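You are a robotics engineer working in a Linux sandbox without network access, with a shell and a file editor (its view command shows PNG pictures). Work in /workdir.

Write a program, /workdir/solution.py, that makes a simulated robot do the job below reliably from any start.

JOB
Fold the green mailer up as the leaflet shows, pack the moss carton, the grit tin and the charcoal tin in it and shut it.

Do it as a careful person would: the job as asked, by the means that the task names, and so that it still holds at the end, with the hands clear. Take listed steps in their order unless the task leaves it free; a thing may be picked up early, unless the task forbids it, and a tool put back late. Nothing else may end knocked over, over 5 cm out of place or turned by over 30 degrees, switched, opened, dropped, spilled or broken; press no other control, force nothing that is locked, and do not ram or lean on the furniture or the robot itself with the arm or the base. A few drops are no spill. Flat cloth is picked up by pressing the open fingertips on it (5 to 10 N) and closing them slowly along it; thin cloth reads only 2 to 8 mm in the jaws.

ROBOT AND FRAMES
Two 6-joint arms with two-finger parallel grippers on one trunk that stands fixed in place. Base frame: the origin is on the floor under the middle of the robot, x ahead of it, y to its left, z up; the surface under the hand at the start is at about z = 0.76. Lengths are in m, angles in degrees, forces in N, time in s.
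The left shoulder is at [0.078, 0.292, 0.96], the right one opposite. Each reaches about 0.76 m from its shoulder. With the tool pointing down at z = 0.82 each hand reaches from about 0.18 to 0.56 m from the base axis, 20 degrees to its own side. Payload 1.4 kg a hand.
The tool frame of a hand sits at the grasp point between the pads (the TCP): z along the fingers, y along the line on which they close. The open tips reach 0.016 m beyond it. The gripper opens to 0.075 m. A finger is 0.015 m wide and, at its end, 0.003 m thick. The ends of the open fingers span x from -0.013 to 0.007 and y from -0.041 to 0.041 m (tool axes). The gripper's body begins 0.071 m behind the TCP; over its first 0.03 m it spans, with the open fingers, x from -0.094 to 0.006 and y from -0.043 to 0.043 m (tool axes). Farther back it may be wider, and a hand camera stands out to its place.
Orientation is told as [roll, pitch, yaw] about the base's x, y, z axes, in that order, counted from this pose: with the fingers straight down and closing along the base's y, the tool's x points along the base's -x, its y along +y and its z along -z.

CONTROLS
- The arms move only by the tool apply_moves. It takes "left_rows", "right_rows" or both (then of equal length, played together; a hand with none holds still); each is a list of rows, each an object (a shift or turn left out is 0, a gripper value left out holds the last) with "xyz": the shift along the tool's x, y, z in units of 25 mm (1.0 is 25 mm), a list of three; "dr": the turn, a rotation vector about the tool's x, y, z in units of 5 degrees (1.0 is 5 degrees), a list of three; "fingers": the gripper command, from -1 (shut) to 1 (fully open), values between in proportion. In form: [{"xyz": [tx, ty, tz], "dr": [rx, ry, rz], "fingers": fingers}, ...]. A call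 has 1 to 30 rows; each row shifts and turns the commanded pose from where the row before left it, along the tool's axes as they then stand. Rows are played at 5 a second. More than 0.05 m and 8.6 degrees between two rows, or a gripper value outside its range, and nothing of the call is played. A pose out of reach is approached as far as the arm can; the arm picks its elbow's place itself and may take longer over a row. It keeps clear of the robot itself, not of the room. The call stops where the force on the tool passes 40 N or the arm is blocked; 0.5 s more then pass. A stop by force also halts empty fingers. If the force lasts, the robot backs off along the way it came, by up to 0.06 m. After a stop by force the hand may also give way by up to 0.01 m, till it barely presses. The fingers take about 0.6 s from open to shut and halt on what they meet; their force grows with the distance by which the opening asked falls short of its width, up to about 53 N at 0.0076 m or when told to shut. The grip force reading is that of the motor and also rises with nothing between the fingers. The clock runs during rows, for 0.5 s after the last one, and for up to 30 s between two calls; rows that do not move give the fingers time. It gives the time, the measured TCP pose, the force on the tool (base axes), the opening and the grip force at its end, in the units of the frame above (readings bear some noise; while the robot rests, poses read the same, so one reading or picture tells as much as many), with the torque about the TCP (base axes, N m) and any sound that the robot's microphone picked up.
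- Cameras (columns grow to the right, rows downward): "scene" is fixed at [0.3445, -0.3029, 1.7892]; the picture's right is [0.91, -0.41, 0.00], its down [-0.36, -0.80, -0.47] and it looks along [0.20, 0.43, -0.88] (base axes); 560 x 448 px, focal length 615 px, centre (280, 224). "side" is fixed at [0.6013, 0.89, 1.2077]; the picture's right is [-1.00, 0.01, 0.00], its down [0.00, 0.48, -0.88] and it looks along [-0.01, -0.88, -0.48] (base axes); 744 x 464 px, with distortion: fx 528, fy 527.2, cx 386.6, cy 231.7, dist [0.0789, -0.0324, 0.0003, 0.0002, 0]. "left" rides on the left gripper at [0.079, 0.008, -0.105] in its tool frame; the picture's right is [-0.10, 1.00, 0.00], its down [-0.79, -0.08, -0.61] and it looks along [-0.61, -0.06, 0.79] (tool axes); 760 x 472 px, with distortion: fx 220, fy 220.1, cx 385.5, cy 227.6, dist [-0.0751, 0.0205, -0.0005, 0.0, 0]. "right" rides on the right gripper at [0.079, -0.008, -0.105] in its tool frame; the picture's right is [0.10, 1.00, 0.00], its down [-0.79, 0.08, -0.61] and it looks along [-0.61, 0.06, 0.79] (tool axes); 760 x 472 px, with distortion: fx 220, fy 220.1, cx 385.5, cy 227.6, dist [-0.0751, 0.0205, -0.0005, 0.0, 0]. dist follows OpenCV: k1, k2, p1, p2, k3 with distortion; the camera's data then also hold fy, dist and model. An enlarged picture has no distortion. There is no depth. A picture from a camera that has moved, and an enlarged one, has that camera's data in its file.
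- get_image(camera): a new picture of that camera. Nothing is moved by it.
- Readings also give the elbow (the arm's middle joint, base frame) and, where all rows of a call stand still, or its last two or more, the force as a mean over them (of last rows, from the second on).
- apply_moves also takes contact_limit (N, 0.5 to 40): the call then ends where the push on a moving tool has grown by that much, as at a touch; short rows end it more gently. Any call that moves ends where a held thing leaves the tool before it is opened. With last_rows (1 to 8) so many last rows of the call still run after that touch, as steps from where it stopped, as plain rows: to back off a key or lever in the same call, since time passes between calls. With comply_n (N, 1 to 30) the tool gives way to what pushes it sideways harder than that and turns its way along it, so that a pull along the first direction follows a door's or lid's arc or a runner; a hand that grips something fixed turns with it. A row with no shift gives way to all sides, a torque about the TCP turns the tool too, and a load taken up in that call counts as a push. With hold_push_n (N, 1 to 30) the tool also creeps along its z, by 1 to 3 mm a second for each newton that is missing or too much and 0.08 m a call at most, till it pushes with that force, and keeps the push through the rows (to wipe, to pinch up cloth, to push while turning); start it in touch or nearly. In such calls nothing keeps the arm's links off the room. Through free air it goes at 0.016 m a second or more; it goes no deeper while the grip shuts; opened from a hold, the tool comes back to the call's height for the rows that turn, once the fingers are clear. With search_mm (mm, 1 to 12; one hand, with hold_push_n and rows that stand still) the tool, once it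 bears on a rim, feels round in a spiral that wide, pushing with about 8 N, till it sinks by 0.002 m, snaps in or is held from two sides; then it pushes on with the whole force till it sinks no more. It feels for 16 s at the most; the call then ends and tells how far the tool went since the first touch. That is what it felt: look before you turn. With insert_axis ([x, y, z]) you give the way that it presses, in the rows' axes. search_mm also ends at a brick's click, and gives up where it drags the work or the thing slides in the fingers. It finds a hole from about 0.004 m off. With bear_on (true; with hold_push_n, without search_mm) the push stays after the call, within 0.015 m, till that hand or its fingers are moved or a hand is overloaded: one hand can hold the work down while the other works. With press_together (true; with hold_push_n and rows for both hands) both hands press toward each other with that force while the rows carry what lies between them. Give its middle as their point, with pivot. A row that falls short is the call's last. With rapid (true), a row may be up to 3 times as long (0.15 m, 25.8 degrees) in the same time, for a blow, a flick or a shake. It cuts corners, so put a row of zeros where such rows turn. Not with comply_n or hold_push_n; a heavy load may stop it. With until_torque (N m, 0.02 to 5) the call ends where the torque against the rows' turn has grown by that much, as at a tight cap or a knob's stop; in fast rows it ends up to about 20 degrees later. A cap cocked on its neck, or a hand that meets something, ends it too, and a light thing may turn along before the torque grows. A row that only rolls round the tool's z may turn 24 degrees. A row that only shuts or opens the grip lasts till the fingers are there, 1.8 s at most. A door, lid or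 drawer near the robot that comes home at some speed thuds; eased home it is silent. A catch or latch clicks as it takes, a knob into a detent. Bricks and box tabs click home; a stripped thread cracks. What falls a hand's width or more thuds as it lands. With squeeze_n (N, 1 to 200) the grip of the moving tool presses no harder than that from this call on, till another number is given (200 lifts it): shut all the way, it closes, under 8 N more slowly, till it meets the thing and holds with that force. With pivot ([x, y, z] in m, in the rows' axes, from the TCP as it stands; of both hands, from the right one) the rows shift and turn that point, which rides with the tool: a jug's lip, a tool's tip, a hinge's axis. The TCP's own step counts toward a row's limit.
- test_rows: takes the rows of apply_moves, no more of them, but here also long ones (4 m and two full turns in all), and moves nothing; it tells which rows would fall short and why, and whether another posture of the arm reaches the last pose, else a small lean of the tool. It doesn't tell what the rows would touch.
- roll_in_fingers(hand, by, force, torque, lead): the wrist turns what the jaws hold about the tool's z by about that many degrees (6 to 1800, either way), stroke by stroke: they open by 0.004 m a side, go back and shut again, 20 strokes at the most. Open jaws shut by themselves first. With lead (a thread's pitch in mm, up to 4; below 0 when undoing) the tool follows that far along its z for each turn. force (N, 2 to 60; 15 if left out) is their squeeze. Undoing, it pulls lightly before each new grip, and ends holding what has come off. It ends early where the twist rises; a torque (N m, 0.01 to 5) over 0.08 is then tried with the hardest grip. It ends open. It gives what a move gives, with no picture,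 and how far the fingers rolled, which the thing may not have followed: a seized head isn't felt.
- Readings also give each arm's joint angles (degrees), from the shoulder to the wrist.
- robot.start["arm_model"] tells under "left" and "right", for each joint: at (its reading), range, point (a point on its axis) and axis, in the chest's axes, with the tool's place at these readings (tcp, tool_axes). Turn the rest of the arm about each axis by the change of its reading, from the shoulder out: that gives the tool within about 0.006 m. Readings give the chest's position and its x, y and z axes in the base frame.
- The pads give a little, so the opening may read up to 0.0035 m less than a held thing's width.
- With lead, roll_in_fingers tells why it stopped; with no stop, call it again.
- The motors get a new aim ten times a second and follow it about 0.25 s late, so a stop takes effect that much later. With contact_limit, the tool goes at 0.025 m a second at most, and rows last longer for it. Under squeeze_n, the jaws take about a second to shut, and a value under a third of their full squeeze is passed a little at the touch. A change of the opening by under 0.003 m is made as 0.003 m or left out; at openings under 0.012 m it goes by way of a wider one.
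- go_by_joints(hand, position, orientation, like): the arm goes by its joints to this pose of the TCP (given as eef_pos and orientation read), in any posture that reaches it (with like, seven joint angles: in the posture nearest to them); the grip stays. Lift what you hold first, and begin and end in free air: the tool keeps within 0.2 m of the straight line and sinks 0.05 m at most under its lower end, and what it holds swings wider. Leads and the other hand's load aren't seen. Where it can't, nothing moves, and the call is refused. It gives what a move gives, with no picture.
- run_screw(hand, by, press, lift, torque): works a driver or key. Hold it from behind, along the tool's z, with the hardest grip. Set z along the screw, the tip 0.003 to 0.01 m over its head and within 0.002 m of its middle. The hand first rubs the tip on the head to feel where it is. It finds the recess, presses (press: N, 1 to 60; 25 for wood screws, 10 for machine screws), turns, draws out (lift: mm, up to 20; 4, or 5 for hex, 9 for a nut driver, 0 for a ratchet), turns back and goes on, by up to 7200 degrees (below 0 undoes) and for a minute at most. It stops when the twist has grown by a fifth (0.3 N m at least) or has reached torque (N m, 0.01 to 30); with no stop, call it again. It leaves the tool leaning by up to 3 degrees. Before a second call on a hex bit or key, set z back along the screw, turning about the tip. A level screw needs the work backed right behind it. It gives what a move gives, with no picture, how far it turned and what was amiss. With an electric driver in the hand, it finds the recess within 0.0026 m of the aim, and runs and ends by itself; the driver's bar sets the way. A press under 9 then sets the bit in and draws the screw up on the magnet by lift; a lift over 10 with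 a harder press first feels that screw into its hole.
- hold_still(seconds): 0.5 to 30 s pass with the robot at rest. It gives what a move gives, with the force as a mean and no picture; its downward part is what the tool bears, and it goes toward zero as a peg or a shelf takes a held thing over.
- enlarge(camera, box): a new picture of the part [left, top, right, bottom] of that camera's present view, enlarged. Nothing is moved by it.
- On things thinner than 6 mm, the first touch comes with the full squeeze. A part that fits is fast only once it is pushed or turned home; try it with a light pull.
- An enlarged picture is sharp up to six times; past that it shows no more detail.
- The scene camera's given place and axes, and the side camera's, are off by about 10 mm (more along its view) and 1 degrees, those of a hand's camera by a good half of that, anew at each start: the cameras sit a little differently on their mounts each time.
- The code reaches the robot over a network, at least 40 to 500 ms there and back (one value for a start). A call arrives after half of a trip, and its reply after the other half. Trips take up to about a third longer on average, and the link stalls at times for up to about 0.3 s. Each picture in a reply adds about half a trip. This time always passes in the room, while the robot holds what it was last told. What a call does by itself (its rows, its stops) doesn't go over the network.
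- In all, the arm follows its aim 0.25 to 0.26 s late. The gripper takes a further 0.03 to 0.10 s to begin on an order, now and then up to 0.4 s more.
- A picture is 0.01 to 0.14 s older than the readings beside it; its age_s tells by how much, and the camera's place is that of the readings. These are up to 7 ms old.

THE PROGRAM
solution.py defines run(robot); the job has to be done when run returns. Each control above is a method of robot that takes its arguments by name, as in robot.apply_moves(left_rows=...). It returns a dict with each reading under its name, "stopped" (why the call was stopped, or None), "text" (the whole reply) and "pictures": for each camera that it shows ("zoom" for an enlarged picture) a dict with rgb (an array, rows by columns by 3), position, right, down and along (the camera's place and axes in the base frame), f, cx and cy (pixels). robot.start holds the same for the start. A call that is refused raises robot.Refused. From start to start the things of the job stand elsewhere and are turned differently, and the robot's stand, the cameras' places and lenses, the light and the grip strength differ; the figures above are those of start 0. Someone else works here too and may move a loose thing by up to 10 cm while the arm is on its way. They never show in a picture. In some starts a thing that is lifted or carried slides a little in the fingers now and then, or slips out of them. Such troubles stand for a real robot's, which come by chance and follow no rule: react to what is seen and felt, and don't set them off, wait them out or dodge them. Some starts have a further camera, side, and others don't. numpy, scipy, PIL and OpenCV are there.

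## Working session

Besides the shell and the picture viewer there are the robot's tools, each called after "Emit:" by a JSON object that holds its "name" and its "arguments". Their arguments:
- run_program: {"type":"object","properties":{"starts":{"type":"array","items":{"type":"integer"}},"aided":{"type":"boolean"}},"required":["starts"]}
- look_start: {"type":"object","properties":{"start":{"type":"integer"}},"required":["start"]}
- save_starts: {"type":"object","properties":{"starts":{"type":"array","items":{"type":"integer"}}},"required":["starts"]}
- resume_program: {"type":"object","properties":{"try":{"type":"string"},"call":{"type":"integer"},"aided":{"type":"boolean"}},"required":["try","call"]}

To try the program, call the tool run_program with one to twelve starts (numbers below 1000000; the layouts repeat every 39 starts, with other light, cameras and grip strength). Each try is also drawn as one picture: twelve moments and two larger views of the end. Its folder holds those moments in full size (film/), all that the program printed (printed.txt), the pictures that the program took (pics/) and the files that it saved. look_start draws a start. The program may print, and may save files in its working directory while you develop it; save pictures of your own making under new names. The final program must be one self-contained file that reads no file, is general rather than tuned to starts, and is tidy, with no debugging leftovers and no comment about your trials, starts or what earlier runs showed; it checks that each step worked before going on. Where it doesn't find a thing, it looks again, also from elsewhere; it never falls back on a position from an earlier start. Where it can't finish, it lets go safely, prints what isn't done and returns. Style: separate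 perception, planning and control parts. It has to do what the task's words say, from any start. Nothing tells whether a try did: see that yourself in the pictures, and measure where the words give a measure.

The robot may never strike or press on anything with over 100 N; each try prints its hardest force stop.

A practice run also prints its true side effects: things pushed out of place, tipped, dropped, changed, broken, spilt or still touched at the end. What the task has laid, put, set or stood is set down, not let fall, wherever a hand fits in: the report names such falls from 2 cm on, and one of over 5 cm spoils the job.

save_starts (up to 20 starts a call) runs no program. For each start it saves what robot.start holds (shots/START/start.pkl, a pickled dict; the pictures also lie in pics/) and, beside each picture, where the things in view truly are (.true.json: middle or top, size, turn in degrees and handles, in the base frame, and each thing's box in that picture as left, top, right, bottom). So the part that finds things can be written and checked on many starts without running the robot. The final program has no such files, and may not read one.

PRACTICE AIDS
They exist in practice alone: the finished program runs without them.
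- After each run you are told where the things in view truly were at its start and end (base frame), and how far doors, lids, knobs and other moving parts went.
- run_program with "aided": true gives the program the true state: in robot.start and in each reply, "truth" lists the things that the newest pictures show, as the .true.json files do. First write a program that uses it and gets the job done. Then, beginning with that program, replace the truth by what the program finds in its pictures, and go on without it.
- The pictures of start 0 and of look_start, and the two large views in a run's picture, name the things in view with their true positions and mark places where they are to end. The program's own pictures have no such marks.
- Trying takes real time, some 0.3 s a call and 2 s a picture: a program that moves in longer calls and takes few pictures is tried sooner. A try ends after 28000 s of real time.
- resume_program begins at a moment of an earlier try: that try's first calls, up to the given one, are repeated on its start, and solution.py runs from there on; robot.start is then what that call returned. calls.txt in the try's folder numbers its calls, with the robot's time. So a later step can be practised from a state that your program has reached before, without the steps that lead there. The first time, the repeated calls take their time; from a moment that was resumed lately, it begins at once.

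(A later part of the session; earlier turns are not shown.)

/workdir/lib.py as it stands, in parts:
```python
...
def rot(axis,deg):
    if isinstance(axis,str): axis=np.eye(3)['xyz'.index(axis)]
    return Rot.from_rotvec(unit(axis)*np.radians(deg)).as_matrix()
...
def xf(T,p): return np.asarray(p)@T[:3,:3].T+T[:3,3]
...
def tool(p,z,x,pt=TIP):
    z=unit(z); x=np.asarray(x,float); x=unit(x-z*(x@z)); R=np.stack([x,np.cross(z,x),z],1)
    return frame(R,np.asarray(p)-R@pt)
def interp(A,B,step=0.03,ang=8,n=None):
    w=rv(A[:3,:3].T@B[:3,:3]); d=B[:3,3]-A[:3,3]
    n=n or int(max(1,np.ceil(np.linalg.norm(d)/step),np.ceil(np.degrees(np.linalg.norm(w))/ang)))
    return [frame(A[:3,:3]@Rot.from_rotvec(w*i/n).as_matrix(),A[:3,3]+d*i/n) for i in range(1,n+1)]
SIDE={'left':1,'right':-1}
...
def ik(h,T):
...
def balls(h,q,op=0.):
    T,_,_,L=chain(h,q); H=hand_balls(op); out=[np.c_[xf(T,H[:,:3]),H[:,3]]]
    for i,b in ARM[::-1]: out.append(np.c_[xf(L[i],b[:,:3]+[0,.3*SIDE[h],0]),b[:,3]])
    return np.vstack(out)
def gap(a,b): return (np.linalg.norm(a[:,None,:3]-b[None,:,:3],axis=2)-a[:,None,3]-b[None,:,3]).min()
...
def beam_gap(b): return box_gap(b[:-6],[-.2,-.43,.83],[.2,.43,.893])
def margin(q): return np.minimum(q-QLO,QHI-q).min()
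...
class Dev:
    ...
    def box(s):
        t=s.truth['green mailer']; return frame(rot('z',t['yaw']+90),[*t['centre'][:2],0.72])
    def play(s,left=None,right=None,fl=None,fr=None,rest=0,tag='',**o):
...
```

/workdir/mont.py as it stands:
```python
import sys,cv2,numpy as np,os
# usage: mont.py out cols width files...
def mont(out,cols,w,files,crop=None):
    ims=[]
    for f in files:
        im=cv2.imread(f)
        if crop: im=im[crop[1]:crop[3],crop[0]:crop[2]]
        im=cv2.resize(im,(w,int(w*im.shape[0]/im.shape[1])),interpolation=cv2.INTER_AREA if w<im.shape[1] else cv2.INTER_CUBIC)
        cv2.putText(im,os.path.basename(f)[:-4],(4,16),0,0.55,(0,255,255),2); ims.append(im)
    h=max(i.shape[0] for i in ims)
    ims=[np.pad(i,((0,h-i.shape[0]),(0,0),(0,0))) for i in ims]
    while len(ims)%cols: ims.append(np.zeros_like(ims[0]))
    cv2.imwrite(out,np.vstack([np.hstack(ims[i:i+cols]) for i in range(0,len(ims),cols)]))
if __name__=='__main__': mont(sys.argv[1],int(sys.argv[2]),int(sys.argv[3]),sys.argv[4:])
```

```bash
cd /workdir && ./pr | grep -v "stops so far" | cut -c1-150; d=$(ls -d runs/* | tail -1); python3 mont.py v/a.png 4 380 $d/pics/*zoom.png
```

```text
runs/016_start9
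           3.8 l tip [-39.9 241.3 202.2] err [0.1 1.3 2.2] 0.4 deg F [ 0.4 -0.3  0.3] op 0.03
           3.8 r tip [ 0.1 18.5 61.7] err [ 0.1 -1.5  1.7] 0.5 deg F [-4.9 -4.1  0.2] op 0.0
           5.9 r tip [ 3.7 21.6 11.2] err [ 3.7  1.6 11.2] 0.9 deg F [-0.9 -0.7  1.8] op 0.0
           9.3 r tip [ 0.6 19.6  5.4] err [51.5 63.1 87.3] 16.4 deg F [-1.3 -2.4 16.7] op 0.0
          11.7 l tip [  2.  223.3  19.4] err [2.  1.8 3.8] 0.4 deg F [-0.3  0.2  1.2] op 0.03
touch     13.6 l tip [  1.1 223.1   7.2] err [1.1 1.6 8.6] 0.4 deg F [-0.1  0.1  4. ] op 0.03
   ANG [0.449, 0.123, 0.721] -91.0 0 
     pt [  1.1 238.6   1.7]
x0        15.4 l tip [  0.3 218.3   7.2] err [1.8 7.2 2.4] 0.8 deg F [3.2 3.1 0.7] op 0.0301
   ANG [0.449, 0.123, 0.721] -91.0 0 
     pt [  1.3 234.9   1.8]
x2        17.1 l tip [ -1.6 209.5   7.1] err [1.9 9.4 0.4] 1.8 deg F [1.7 2.7 0.8] op 0.0301
   ANG [0.449, 0.123, 0.721] -91.0 0 
     pt [ -0.6 225.9   1.4]
x4        18.9 l tip [ -1.7 208.8   7.8] err [ 3.9 19.5 -1. ] 3.8 deg F [-1.4  3.   0.8] op 0.0302
   ANG [0.449, 0.123, 0.721] -91.0 0 
     pt [ -0.7 225.3   2. ]
a0        20.6 l tip [ -1.6 208.5   8.8] err [ 2.4 22.7 -8. ] 4.3 deg F [ 1.   4.2 -1.4] op 0.0302
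   ANG [0.449, 0.123, 0.721] -91.0 0 
     pt [ -0.6 225.    3. ]
a2        22.2 l tip [ -1.9 208.5  12.7] err [ 2.3 23.  -8.5] 4.3 deg F [ 0.6  4.5 -1.2] op 0.0302
   ANG [0.449, 0.123, 0.721] -91.0 0 low=1
     pt [ -0.9 225.    6.9]
a5        23.9 l tip [ -1.3 207.9  20.1] err [ 3.  23.2 -7.6] 4.4 deg F [ 1.5  4.3 -0.9] op 0.0302
   ANG [0.449, 0.123, 0.721] -91.0 0 liw=2 lwt=2 low=3
     pt [ -0.4 224.4  14.3]
a10       25.9 l tip [ -1.7 205.8  30.9] err [ 2.8 23.  -7.7] 4.5 deg F [ 1.3  5.1 -1.3] op 0.0302
   ANG [0.449, 0.123, 0.721] -91.0 0 liw=5 lwt=5 low=4
     pt [ -0.7 222.3  25.1]
a20       28.6 l tip [ -1.7 198.8  52.2] err [ 2.9 22.3 -7.2] 4.4 deg F [-0.1  3.6 -0.8] op 0.0302
   ANG [0.449, 0.123, 0.721] -91.0 0 liw=11 lwt=11 low=8
     pt [ -0.8 215.3  46.4]
a30       31.4 l tip [ -1.9 188.1  71.9] err [ 2.6 20.8 -6.8] 4.2 deg F [-0.1  3.8 -0.7] op 0.0302
   ANG [0.449, 0.123, 0.721] -91.0 0 liw=14 lwt=16 low=14
     pt [ -1.  204.6  66.1]
a45       34.8 l tip [ -5.9 150.8  98. ] err [-1.9  2.4 -5.3] 0.6 deg F [ 2.6  0.6 -0.9] op 0.03
   ANG [0.449, 0.123, 0.721] -91.0 0 lwt=4 liw=-1
     pt [ -5.  166.9  91.3]
          36.5 l tip [ -1.4 217.3 118.3] err [-0.4 -1.4  2.6] 0.3 deg F [-4.1 -1.4  0.3] op 0.03
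   ANG [0.449, 0.123, 0.721] -91.0 0 liw=-1 lwt=4
     pt [ -0.5 233.9 112.6]
```

View /workdir/v/a.png

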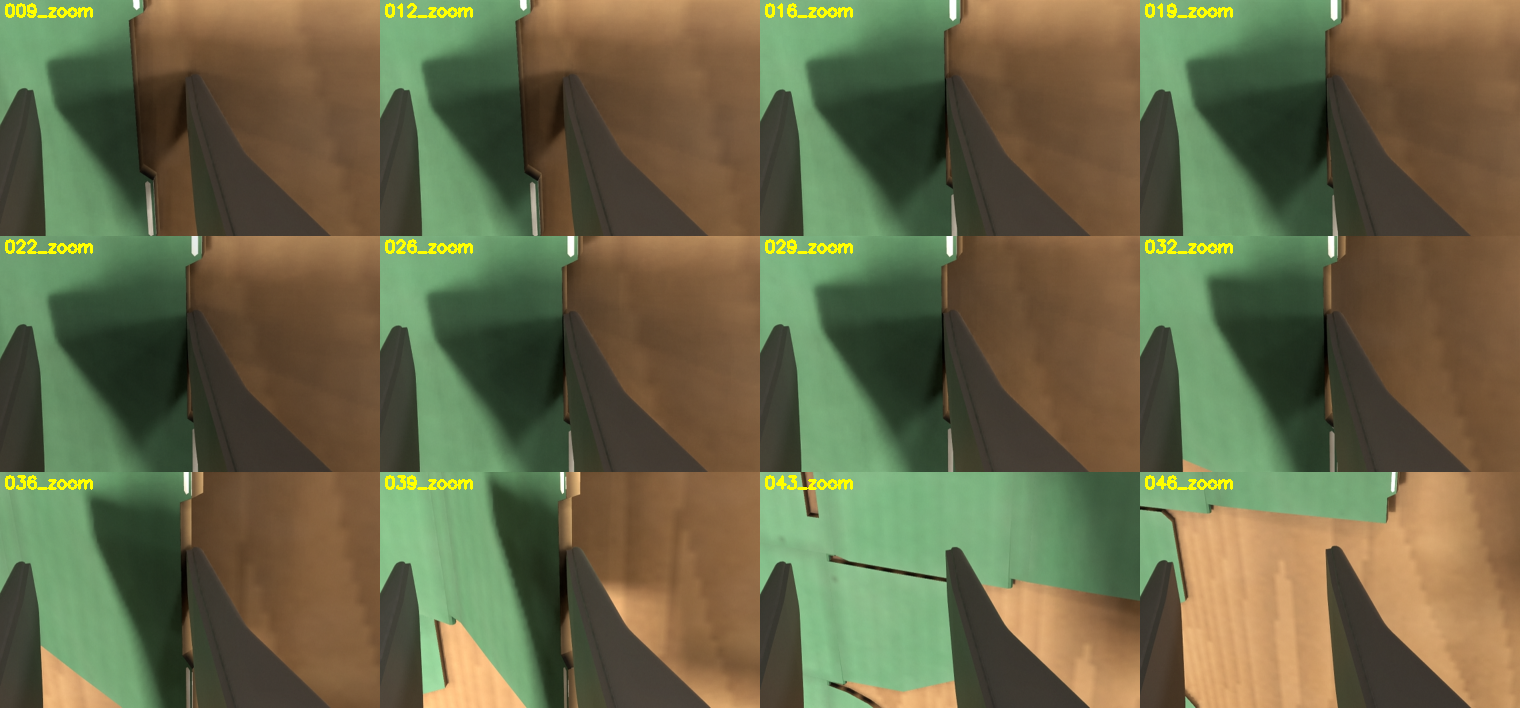

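```bash
cd /workdir
cat > exp.py <<'E'
def run(robot):
    import pickle
    d=Dev(robot); B=d.box(); rng=np.random.default_rng(1)
    park={'left':tool([.30,.36,.99],[0,0,-1],[-1,0,0]),'right':tool([.33,-.33,.99],[0,0,-1],[-1,0,0])}
    out=[]
    def snap(h,kind,r=None):
        r=r or robot.get_image(camera=h)
        out.append(dict(h=h,kind=kind,r={k:v for k,v in d.r.items() if k not in('pictures','truth')},pic=list(r['pictures'].values())[0]))
    d.play(left=[park['left']],right=[park['right']],rest=2)
    snap('scene','scene')
    for h in SIDE:
        for f in (1,0,-1):
            d.play(**{'fl' if h=='left' else 'fr':f},rest=5); snap(h,'fingers'); snap(h,'fzoom',robot.enlarge(camera=h,box=[260,170,510,325]))
        n=0
        while n<16:
            p=xf(B,[rng.uniform(-.1,.15),rng.uniform(-.12,.12),rng.uniform(.03,.15)])
            z=np.array([rng.uniform(-.3,.7),-SIDE[h]*rng.uniform(-.2,1.1),-1]); x=rot('z',rng.uniform(-100,100))@[-1,0,0]
            T=tool(p,z,x); ok=True
            for W in interp(d.cmd[h],T):
                q=ik(h,W)
                if q is None or margin(q)<6: ok=False;break
                b=balls(h,q,.075); o='left' if h=='right' else 'right'
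                if beam_gap(b)<.03 or gap(b,balls(o,ik(o,d.cmd[o]),.075))<.04 or (b[:,2]-b[:,3]).min()<.745 or (b[:-6,1]+b[:-6,3]).max()>.45 or (b[:,0]+b[:,3]).max()>.68: ok=False;break
            if not ok: continue
            n+=1; d.play(**{h:[T]},rest=3); snap(h,'view')
        d.play(**{h:[park[h]]},rest=2)
    pickle.dump((d.truth,out),open('cal.pkl','wb'))
E
./mk && time python3 dry.py 9 2>&1 | tail -3
```

```text
call 1 {'rlim': 4} {'left': array([-12.,   4.,  94.,  81.,  90., -12.]), 'right': array([-5., 10., 88., 82., 90., -5.])}
real	0m1.184s
user	0m1.295s
sys	0m0.036s
```

Emit:
{"name": "run_program", "arguments": {"starts": [9,22,4], "aided": true}}

```text
start 9: the program ran to its end; ended at 119 s after 86 calls; force stops 0; side effects: none; picture: runs/017_start9/film.png
truly, at the start (base frame, m): green mailer middle [0.448, 0.122, 0.721], turned -91.0 degrees; moss carton middle [0.462, -0.236, 0.736], turned 67.0 degrees; green mailer inside top [0.452, 0.122, 0.723], turned -91.0 degrees; grit tin middle [0.385, -0.208, 0.735], turned 75.0 degrees; charcoal tin middle [0.539, -0.264, 0.736], turned 74.0 degrees; green mailer right front ear middle [0.358, 0.009, 0.721], turned to -0.0 degrees (shut 90.0, open 0.0); green mailer front wall middle [0.359, 0.124, 0.721], turned to 0.0 degrees (shut 90.0, open 0.0); green mailer right outer wall middle [0.445, -0.004, 0.721], turned to -0.0 degrees (shut 90.0, open 0.0); green mailer right wall top middle [0.445, -0.039, 0.721], turned to 0.0 degrees (shut 90.0, open 0.0); green mailer right inner wall middle [0.444, -0.075, 0.721], turned to 0.0 degrees (shut 90.0, open 0.0); green mailer left front ear middle [0.363, 0.239, 0.721], turned to -0.0 degrees (shut 90.0, open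 0.0); green mailer right back ear middle [0.533, 0.005, 0.721], turned to 0.0 degrees (shut 90.0, open 0.0); green mailer back wall middle [0.537, 0.12, 0.721], turned to -0.0 degrees (shut 90.0, open 0.0); green mailer left outer wall middle [0.451, 0.248, 0.721], turned to -0.0 degrees (shut 90.0, open 0.0); green mailer left wall top middle [0.452, 0.284, 0.721], turned to 0.0 degrees (shut 90.0, open 0.0); goods tray middle [0.462, -0.236, 0.725], turned 70.0 degrees
truly, at the end (base frame, m): green mailer middle [0.448, 0.122, 0.721], turned -91.0 degrees; moss carton middle [0.462, -0.236, 0.736], turned 67.0 degrees; green mailer inside top [0.452, 0.122, 0.723], turned -91.0 degrees; grit tin middle [0.385, -0.208, 0.735], turned 75.0 degrees; charcoal tin middle [0.539, -0.264, 0.736], turned 74.0 degrees; green mailer left front ear middle [0.363, 0.239, 0.721], turned to -0.0 degrees (shut 90.0, open 0.0); green mailer left inner wall middle [0.452, 0.319, 0.721], turned to 0.0 degrees (shut 90.0, open 0.0); goods tray middle [0.462, -0.236, 0.725], turned 70.0 degrees; green mailer left wall top middle [0.452, 0.284, 0.721], turned to 0.0 degrees (shut 90.0, open 0.0); green mailer left outer wall middle [0.451, 0.248, 0.721], turned to -0.0 degrees (shut 90.0, open 0.0); green mailer front wall middle [0.359, 0.124, 0.721], turned to 0.0 degrees (shut 90.0, open 0.0); green mailer left back ear middle [0.538, 0.235, 0.721], turned to 0.0 degrees (shut 90.0, open 0.0); green mailer right inner wall middle [0.444, -0.075, 0.721], turned to 0.0 degrees (shut 90.0, open 0.0); green mailer right wall top middle [0.445, -0.039, 0.721], turned to 0.0 degrees (shut 90.0, open 0.0); green mailer back wall middle [0.537, 0.12, 0.721], turned to -0.0 degrees (shut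 90.0, open 0.0); green mailer right front ear middle [0.358, 0.009, 0.721], turned to -0.0 degrees (shut 90.0, open 0.0)
truly, parts that move: green mailer right front ear turns from 90 (shut) to 0 (open) degrees: -0 at the start, -0 to -0 on the way, -0 at the end; green mailer front wall turns from 90 (shut) to 0 (open) degrees: 0 at the start, 0 to 0 on the way, 0 at the end; green mailer right outer wall turns from 90 (shut) to 0 (open) degrees: -0 at the start, -0 to -0 on the way, -0 at the end; green mailer right wall top turns from 90 (shut) to 0 (open) degrees: 0 at the start, 0 to 0 on the way, 0 at the end; green mailer right inner wall turns from 90 (shut) to 0 (open) degrees: 0 at the start, 0 to 0 on the way, 0 at the end; green mailer left front ear turns from 90 (shut) to 0 (open) degrees: -0 at the start, -0 to -0 on the way, -0 at the end; green mailer right back ear turns from 90 (shut) to 0 (open) degrees: 0 at the start, 0 to 0 on the way, 0 at the end; green mailer back wall turns from 90 (shut) to 0 (open) degrees: -0 at the start, -0 to -0 on the way, -0 at the end

start 22: the program ran to its end; ended at 131 s after 86 calls; force stops 0; side effects: none; picture: runs/017_start22/film.png
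truly, at the start (base frame, m): green mailer middle [0.377, 0.072, 0.721], turned -94.0 degrees; moss carton middle [0.384, -0.323, 0.736], turned 15.0 degrees; green mailer inside top [0.381, 0.072, 0.723], turned -94.0 degrees; grit tin middle [0.359, -0.245, 0.735], turned 23.0 degrees; charcoal tin middle [0.409, -0.401, 0.736], turned 22.0 degrees; green mailer right front ear middle [0.281, -0.036, 0.721], turned to -0.0 degrees (shut 90.0, open 0.0); green mailer front wall middle [0.288, 0.079, 0.721], turned to 0.0 degrees (shut 90.0, open 0.0); goods tray middle [0.384, -0.323, 0.725], turned 18.0 degrees; green mailer right outer wall middle [0.368, -0.054, 0.721], turned to -0.0 degrees (shut 90.0, open 0.0); green mailer right wall top middle [0.365, -0.089, 0.721], turned to 0.0 degrees (shut 90.0, open 0.0); green mailer right inner wall middle [0.362, -0.124, 0.721], turned to 0.0 degrees (shut 90.0, open 0.0); green mailer right back ear middle [0.456, -0.049, 0.721], turned to 0.0 degrees (shut 90.0, open 0.0); green mailer left front ear middle [0.298, 0.193, 0.721], turned to -0.0 degrees (shut 90.0, open 0.0); green mailer back wall middle [0.466, 0.065, 0.721], turned to -0.0 degrees (shut 90.0, open 0.0); green mailer left outer wall middle [0.386, 0.198, 0.721], turned to -0.0 degrees (shut 90.0, open 0.0); green mailer left wall top middle [0.389, 0.234, 0.721], turned to 0.0 degrees (shut 90.0, open 0.0)
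truly, at the end (base frame, m): green mailer middle [0.377, 0.072, 0.721], turned -94.0 degrees; moss carton middle [0.384, -0.323, 0.736], turned 15.0 degrees; green mailer inside top [0.381, 0.072, 0.723], turned -94.0 degrees; grit tin middle [0.359, -0.245, 0.735], turned 23.0 degrees; charcoal tin middle [0.409, -0.401, 0.736], turned 22.0 degrees; goods tray middle [0.384, -0.323, 0.725], turned 18.0 degrees; green mailer left inner wall middle [0.392, 0.269, 0.721], turned to 0.0 degrees (shut 90.0, open 0.0); green mailer left wall top middle [0.389, 0.234, 0.721], turned to 0.0 degrees (shut 90.0, open 0.0); green mailer left front ear middle [0.298, 0.193, 0.721], turned to -0.0 degrees (shut 90.0, open 0.0); green mailer left outer wall middle [0.386, 0.198, 0.721], turned to -0.0 degrees (shut 90.0, open 0.0); green mailer right inner wall middle [0.362, -0.124, 0.721], turned to 0.0 degrees (shut 90.0, open 0.0); green mailer right wall top middle [0.365, -0.089, 0.721], turned to 0.0 degrees (shut 90.0, open 0.0); green mailer left back ear middle [0.473, 0.18, 0.721], turned to 0.0 degrees (shut 90.0, open 0.0); green mailer right outer wall middle [0.368, -0.054, 0.721], turned to -0.0 degrees (shut 90.0, open 0.0); green mailer front wall middle [0.288, 0.079, 0.721], turned to 0.0 degrees (shut 90.0, open 0.0); green mailer right front ear middle [0.281, -0.036, 0.721], turned to -0.0 degrees (shut 90.0, open 0.0)
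truly, parts that move: green mailer right front ear turns from 90 (shut) to 0 (open) degrees: -0 at the start, -0 to -0 on the way, -0 at the end; green mailer front wall turns from 90 (shut) to 0 (open) degrees: 0 at the start, 0 to 0 on the way, 0 at the end; green mailer right outer wall turns from 90 (shut) to 0 (open) degrees: -0 at the start, -0 to -0 on the way, -0 at the end; green mailer right wall top turns from 90 (shut) to 0 (open) degrees: 0 at the start, 0 to 0 on the way, 0 at the end; green mailer right inner wall turns from 90 (shut) to 0 (open) degrees: 0 at the start, 0 to 0 on the way, 0 at the end; green mailer right back ear turns from 90 (shut) to 0 (open) degrees: 0 at the start, 0 to 0 on the way, 0 at the end; green mailer left front ear turns from 90 (shut) to 0 (open) degrees: -0 at the start, -0 to -0 on the way, -0 at the end; green mailer back wall turns from 90 (shut) to 0 (open) degrees: -0 at the start, -0 to -0 on the way, -0 at the end

start 4: the program ran to its end; ended at 171 s after 86 calls; force stops 0; side effects: none; picture: runs/017_start4/film.png
truly, at the start (base frame, m): green mailer middle [0.412, 0.052, 0.721], turned -61.0 degrees; moss carton middle [0.441, -0.302, 0.736], turned 109.0 degrees; green mailer inside top [0.415, 0.054, 0.723], turned -61.0 degrees; grit tin middle [0.365, -0.333, 0.735], turned 117.0 degrees; charcoal tin middle [0.517, -0.271, 0.736], turned 116.0 degrees; green mailer front wall middle [0.334, 0.009, 0.721], turned to 0.0 degrees (shut 90.0, open 0.0); goods tray middle [0.441, -0.302, 0.725], turned 112.0 degrees; green mailer left front ear middle [0.279, 0.11, 0.721], turned to -0.0 degrees (shut 90.0, open 0.0); green mailer right front ear middle [0.391, -0.091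, 0.721], turned to -0.0 degrees (shut 90.0, open 0.0); green mailer left outer wall middle [0.351, 0.162, 0.721], turned to -0.0 degrees (shut 90.0, open 0.0); green mailer right inner wall middle [0.508, -0.121, 0.721], turned to 0.0 degrees (shut 90.0, open 0.0); green mailer left wall top middle [0.333, 0.193, 0.721], turned to 0.0 degrees (shut 90.0, open 0.0); green mailer right wall top middle [0.49, -0.09, 0.721], turned to 0.0 degrees (shut 90.0, open 0.0); green mailer right outer wall middle [0.473, -0.058, 0.721], turned to -0.0 degrees (shut 90.0, open 0.0); green mailer left inner wall middle [0.316, 0.224, 0.721], turned to 0.0 degrees (shut 90.0, open 0.0); green mailer back wall middle [0.49, 0.095, 0.721], turned to -0.0 degrees (shut 90.0, open 0.0)
truly, at the end (base frame, m): green mailer middle [0.412, 0.052, 0.721], turned -61.0 degrees; moss carton middle [0.441, -0.302, 0.736], turned 109.0 degrees; green mailer inside top [0.415, 0.054, 0.723], turned -61.0 degrees; grit tin middle [0.365, -0.333, 0.735], turned 117.0 degrees; charcoal tin middle [0.517, -0.271, 0.736], turned 116.0 degrees; goods tray middle [0.441, -0.302, 0.725], turned 112.0 degrees; green mailer left inner wall middle [0.316, 0.224, 0.721], turned to 0.0 degrees (shut 90.0, open 0.0); green mailer left wall top middle [0.333, 0.193, 0.721], turned to 0.0 degrees (shut 90.0, open 0.0); green mailer left outer wall middle [0.351, 0.162, 0.721], turned to -0.0 degrees (shut 90.0, open 0.0); green mailer left back ear middle [0.432, 0.195, 0.721], turned to 0.0 degrees (shut 90.0, open 0.0); green mailer right front ear middle [0.391, -0.091, 0.721], turned to -0.0 degrees (shut 90.0, open 0.0); green mailer left lid wing middle [0.515, 0.23, 0.721], turned to 0.0 degrees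 (shut 90.0, open 0.0); green mailer left front ear middle [0.279, 0.11, 0.721], turned to -0.0 degrees (shut 90.0, open 0.0); green mailer right inner wall middle [0.508, -0.121, 0.721], turned to 0.0 degrees (shut 90.0, open 0.0); green mailer right wall top middle [0.49, -0.09, 0.721], turned to 0.0 degrees (shut 90.0, open 0.0); green mailer right outer wall middle [0.473, -0.058, 0.721], turned to -0.0 degrees (shut 90.0, open 0.0)
truly, parts that move: green mailer front wall turns from 90 (shut) to 0 (open) degrees: 0 at the start, 0 to 0 on the way, 0 at the end; green mailer left front ear turns from 90 (shut) to 0 (open) degrees: -0 at the start, -0 to -0 on the way, -0 at the end; green mailer right front ear turns from 90 (shut) to 0 (open) degrees: -0 at the start, -0 to -0 on the way, -0 at the end; green mailer left outer wall turns from 90 (shut) to 0 (open) degrees: -0 at the start, -0 to -0 on the way, -0 at the end; green mailer right inner wall turns from 90 (shut) to 0 (open) degrees: 0 at the start, 0 to 0 on the way, 0 at the end; green mailer left wall top turns from 90 (shut) to 0 (open) degrees: 0 at the start, 0 to 0 on the way, 0 at the end; green mailer right wall top turns from 90 (shut) to 0 (open) degrees: 0 at the start, 0 to 0 on the way, 0 at the end; green mailer right outer wall turns from 90 (shut) to 0 (open) degrees: -0 at the start, -0 to -0 on the way, -0 at the end
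```

```bash
cd /workdir && ls runs/017_start9 runs/017_start9/* | head -30; python3 - <<'E'
import pickle,cv2,numpy as np,glob
f=glob.glob('runs/017_start9/**/cal.pkl',recursive=True)[0]
tr,out=pickle.load(open(f,'rb'))
print({k:v for k,v in out[1]['pic'].items() if k!='rgb'}); print({k:v for k,v in out[2]['pic'].items() if k!='rgb'},out[2]['pic']['rgb'].shape)
ims=[cv2.resize(o['pic']['rgb'],(475,295),interpolation=cv2.INTER_AREA) for o in out if o['h']=='left' and o['kind']!='fingers'][:16]
cv2.imwrite('v/a.png',np.vstack([np.hstack(ims[i:i+4]) for i in range(0,16,4)])[...,::-1])
E
```

```text
runs/017_start9/cal.pkl
runs/017_start9/calls.txt
runs/017_start9/film.png
runs/017_start9/log.txt
runs/017_start9/printed.txt
runs/017_start9/rec.pkl
runs/017_start9/solution.py

runs/017_start9:
cal.pkl
calls.txt
film
film.png
log.txt
pics
printed.txt
rec.pkl
solution.py

runs/017_start9/film:
00_0s.png
01_9s.png
02_15s.png
03_29s.png
04_41s.png
05_52s.png
06_61s.png
07_75s.png
08_86s.png
09_99s.png
{'position': array([0.2198, 0.3683, 1.1116]), 'right': array([0.0945, 0.9955, 0.0021]), 'down': array([ 0.7858, -0.076 ,  0.6138]), 'along': array([ 0.6112, -0.0563, -0.7894]), 'f': 220.0, 'cx': 385.5, 'cy': 227.6, 'fy': 220.1, 'dist': array([-0.0751,  0.0205, -0.0005,  0.    ,  0.    ]), 'model': 'radial', 'age_s': 0.031}
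{'position': array([0.2198, 0.3683, 1.1116]), 'right': array([0.0945, 0.9955, 0.0021]), 'down': array([ 0.7858, -0.076 ,  0.6138]), 'along': array([ 0.6112, -0.0563, -0.7894]), 'f': 644.6, 'cx': 381.6, 'cy': 174.8, 'age_s': 0.022} (473, 760, 3)
```

View /workdir/v/a.png

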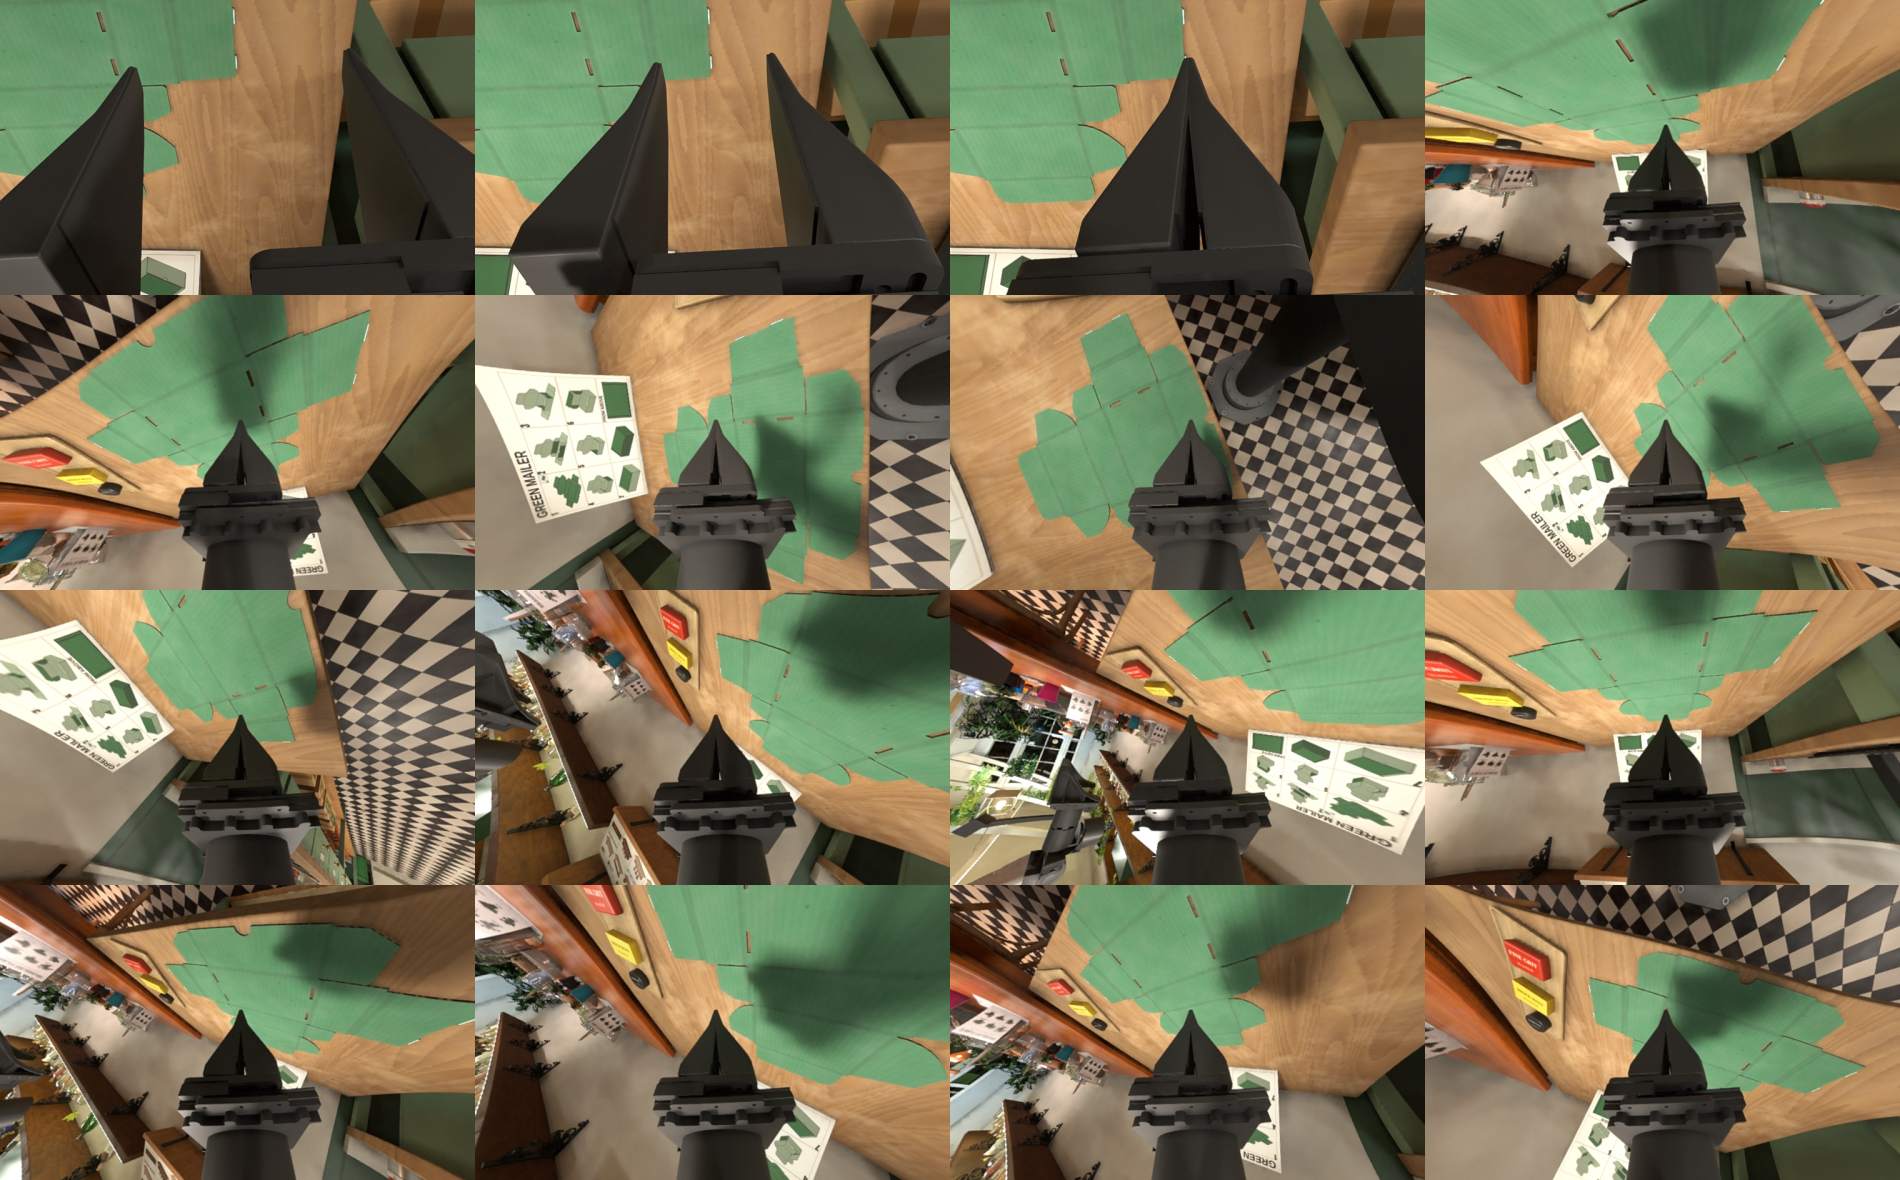

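```bash
cd /workdir && python3 - <<'E'
import pickle,glob,json,numpy as np
from collections import defaultdict
P=defaultdict(list);S={}
for s in range(25):
    th={t['name']:t for f in glob.glob(f'shots/{s}/pics/*.true.json') for t in json.load(open(f))['things']}
    m=th['green mailer']; a=np.radians(m['yaw']+90); R=np.array([[np.cos(a),np.sin(a)],[-np.sin(a),np.cos(a)]])
    for k,t in th.items():
        if 'mailer' in k and 'centre' in t: P[k].append(R@(np.array(t['centre'][:2])-m['centre'][:2])); S[k]=t
for k in sorted(P): print(k[13:],len(P[k]),np.round(1000*np.mean(P[k],0),1),{a:b for a,b in S[k].items() if a not in('name','centre','box','yaw','tilt','foot_top_z')})
print(th['green mailer inside'])
E
```

```text
 25 [0. 0.] {'size': [0.186, 0.113, 0.003]}
back wall 22 [89.3 -0.3] {'moves': 'turns', 'axis': [-0.15, -0.99, 0.0], 'pivot': [0.528, 0.179, 0.721], 'now': -0.0, 'shut_open': [90.0, 0.0]}
front wall 25 [-88.6   0.2] {'moves': 'turns', 'axis': [0.15, 0.99, 0.0], 'pivot': [0.417, 0.196, 0.721], 'now': 0.0, 'shut_open': [90.0, 0.0]}
left back ear 12 [ 87.9 114.9] {'handles': [[0.46, 0.357, 0.721]], 'moves': 'turns', 'axis': [0.87, 0.5, 0.0], 'pivot': [0.488, 0.321, 0.721], 'now': 0.0, 'shut_open': [90.0, 0.0]}
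left front ear 23 [-87.3 115.2] {'handles': [[0.41, 0.333, 0.721]], 'moves': 'turns', 'axis': [0.99, -0.15, 0.0], 'pivot': [0.398, 0.29, 0.721], 'now': -0.0, 'shut_open': [90.0, 0.0]}
left inner wall 4 [1.000e-01 1.973e+02] {'handles': [[0.344, 0.39, 0.721]], 'moves': 'turns', 'axis': [0.87, 0.5, 0.0], 'pivot': [0.372, 0.341, 0.721], 'now': 0.0, 'shut_open': [90.0, 0.0]}
left outer wall 23 [  0.3 126. ] {'moves': 'turns', 'axis': [0.99, -0.15, 0.0], 'pivot': [0.487, 0.28, 0.721], 'now': -0.0, 'shut_open': [90.0, 0.0]}
left wall top 14 [  0.4 162. ] {'moves': 'turns', 'axis': [0.87, 0.5, 0.0], 'pivot': [0.376, 0.335, 0.721], 'now': 0.0, 'shut_open': [90.0, 0.0]}
lid 2 [176.   -0.2] {'moves': 'turns', 'axis': [0.26, -0.96, 0.0], 'pivot': [0.479, 0.186, 0.721], 'now': -0.0, 'shut_open': [90.0, 0.0]}
right back ear 18 [  87.4 -115.3] {'handles': [[0.45, -0.068, 0.721]], 'moves': 'turns', 'axis': [-1.0, 0.07, 0.0], 'pivot': [0.46, -0.024, 0.721], 'now': 0.0, 'shut_open': [90.0, 0.0]}
right front ear 24 [ -87.8 -114.8] {'handles': [[0.369, 0.068, 0.721]], 'moves': 'turns', 'axis': [-0.99, 0.15, 0.0], 'pivot': [0.37, 0.112, 0.721], 'now': -0.0, 'shut_open': [90.0, 0.0]}
right inner wall 19 [  -0.5 -197.1] {'handles': [[0.438, -0.031, 0.721]], 'moves': 'turns', 'axis': [-0.99, 0.15, 0.0], 'pivot': [0.447, 0.024, 0.721], 'now': 0.0, 'shut_open': [90.0, 0.0]}
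right lid wing 2 [ 175.9 -107.2] {'handles': [[0.507, -0.092, 0.721]], 'moves': 'turns', 'axis': [-0.99, 0.11, 0.0], 'pivot': [0.499, -0.043, 0.721], 'now': 0.0, 'shut_open': [90.0, 0.0]}
right outer wall 23 [  -0.3 -126. ] {'moves': 'turns', 'axis': [-0.99, 0.15, 0.0], 'pivot': [0.458, 0.095, 0.721], 'now': -0.0, 'shut_open': [90.0, 0.0]}
right wall top 23 [  -0.3 -161.8] {'moves': 'turns', 'axis': [-0.99, 0.15, 0.0], 'pivot': [0.448, 0.031, 0.721], 'now': 0.0, 'shut_open': [90.0, 0.0]}
{'name': 'green mailer inside', 'top': [0.476, 0.187, 0.723], 'size': [0.142, 0.086], 'yaw': -99.0}
```

```bash
cd /workdir && python3 - <<'E'
import pickle,glob,json,numpy as np
from collections import defaultdict
np.set_printoptions(suppress=True)
P=defaultdict(list);H=defaultdict(list);C=defaultdict(list)
sets=[{t['name']:t for f in glob.glob(f'shots/{s}/pics/*.true.json') for t in json.load(open(f))['things']} for s in range(25)]
for f in glob.glob('runs/*/pics/*.true.json'):
    th={t['name']:t for t in json.load(open(f))['things']}
    if 'green mailer' in th and all(abs(t.get('now',0))<.3 for k,t in th.items() if 'mailer' in k): sets.append(th)
for th in sets:
    m=th['green mailer']; a=np.radians(m['yaw']+90); R=np.array([[np.cos(a),np.sin(a)],[-np.sin(a),np.cos(a)]])
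    for k,t in th.items():
        if 'mailer' in k and 'pivot' in t:
            k=k[13:].replace('left ','').replace('right ','')
            f=lambda p:np.abs(R@(np.array(p[:2])-m['centre'][:2]))
            P[k].append(f(t['pivot'])); C[k].append(f(t['centre']))
            if 'handles' in t: H[k].append(f(t['handles'][0]))
for k in sorted(P): print(k,len(P[k]),'pivot',np.round(1000*np.mean(P[k],0),1),'centre',np.round(1000*np.mean(C[k],0),1),np.round(1000*np.mean(H[k],0),1) if k in H else '')
E
ls runs/016_start9/pics | head -5
```

```text
back ear 30 pivot [89.7 89.9] centre [ 87.6 115.2] [ 83.6 134.5]
back wall 22 pivot [56.4  0.3] centre [89.3  0.5] 
front ear 47 pivot [89.7 90. ] centre [ 87.6 115. ] [ 83.8 134.4]
front wall 25 pivot [56.4  0.4] centre [88.6  0.5] 
inner wall 23 pivot [  0.6 165.2] centre [  0.9 197.1] [  1.  221.3]
lid 2 pivot [121.5   0.5] centre [176.    0.6] 
lid wing 2 pivot [174.5  83.6] centre [175.9 107.2] [187.5 131.2]
outer wall 46 pivot [ 0.6 93.4] centre [  0.6 126. ] 
wall top 37 pivot [  0.7 158.3] centre [  0.8 161.9] 
000_left.json
000_left.png
000_right.json
000_right.png
000_scene.json
```

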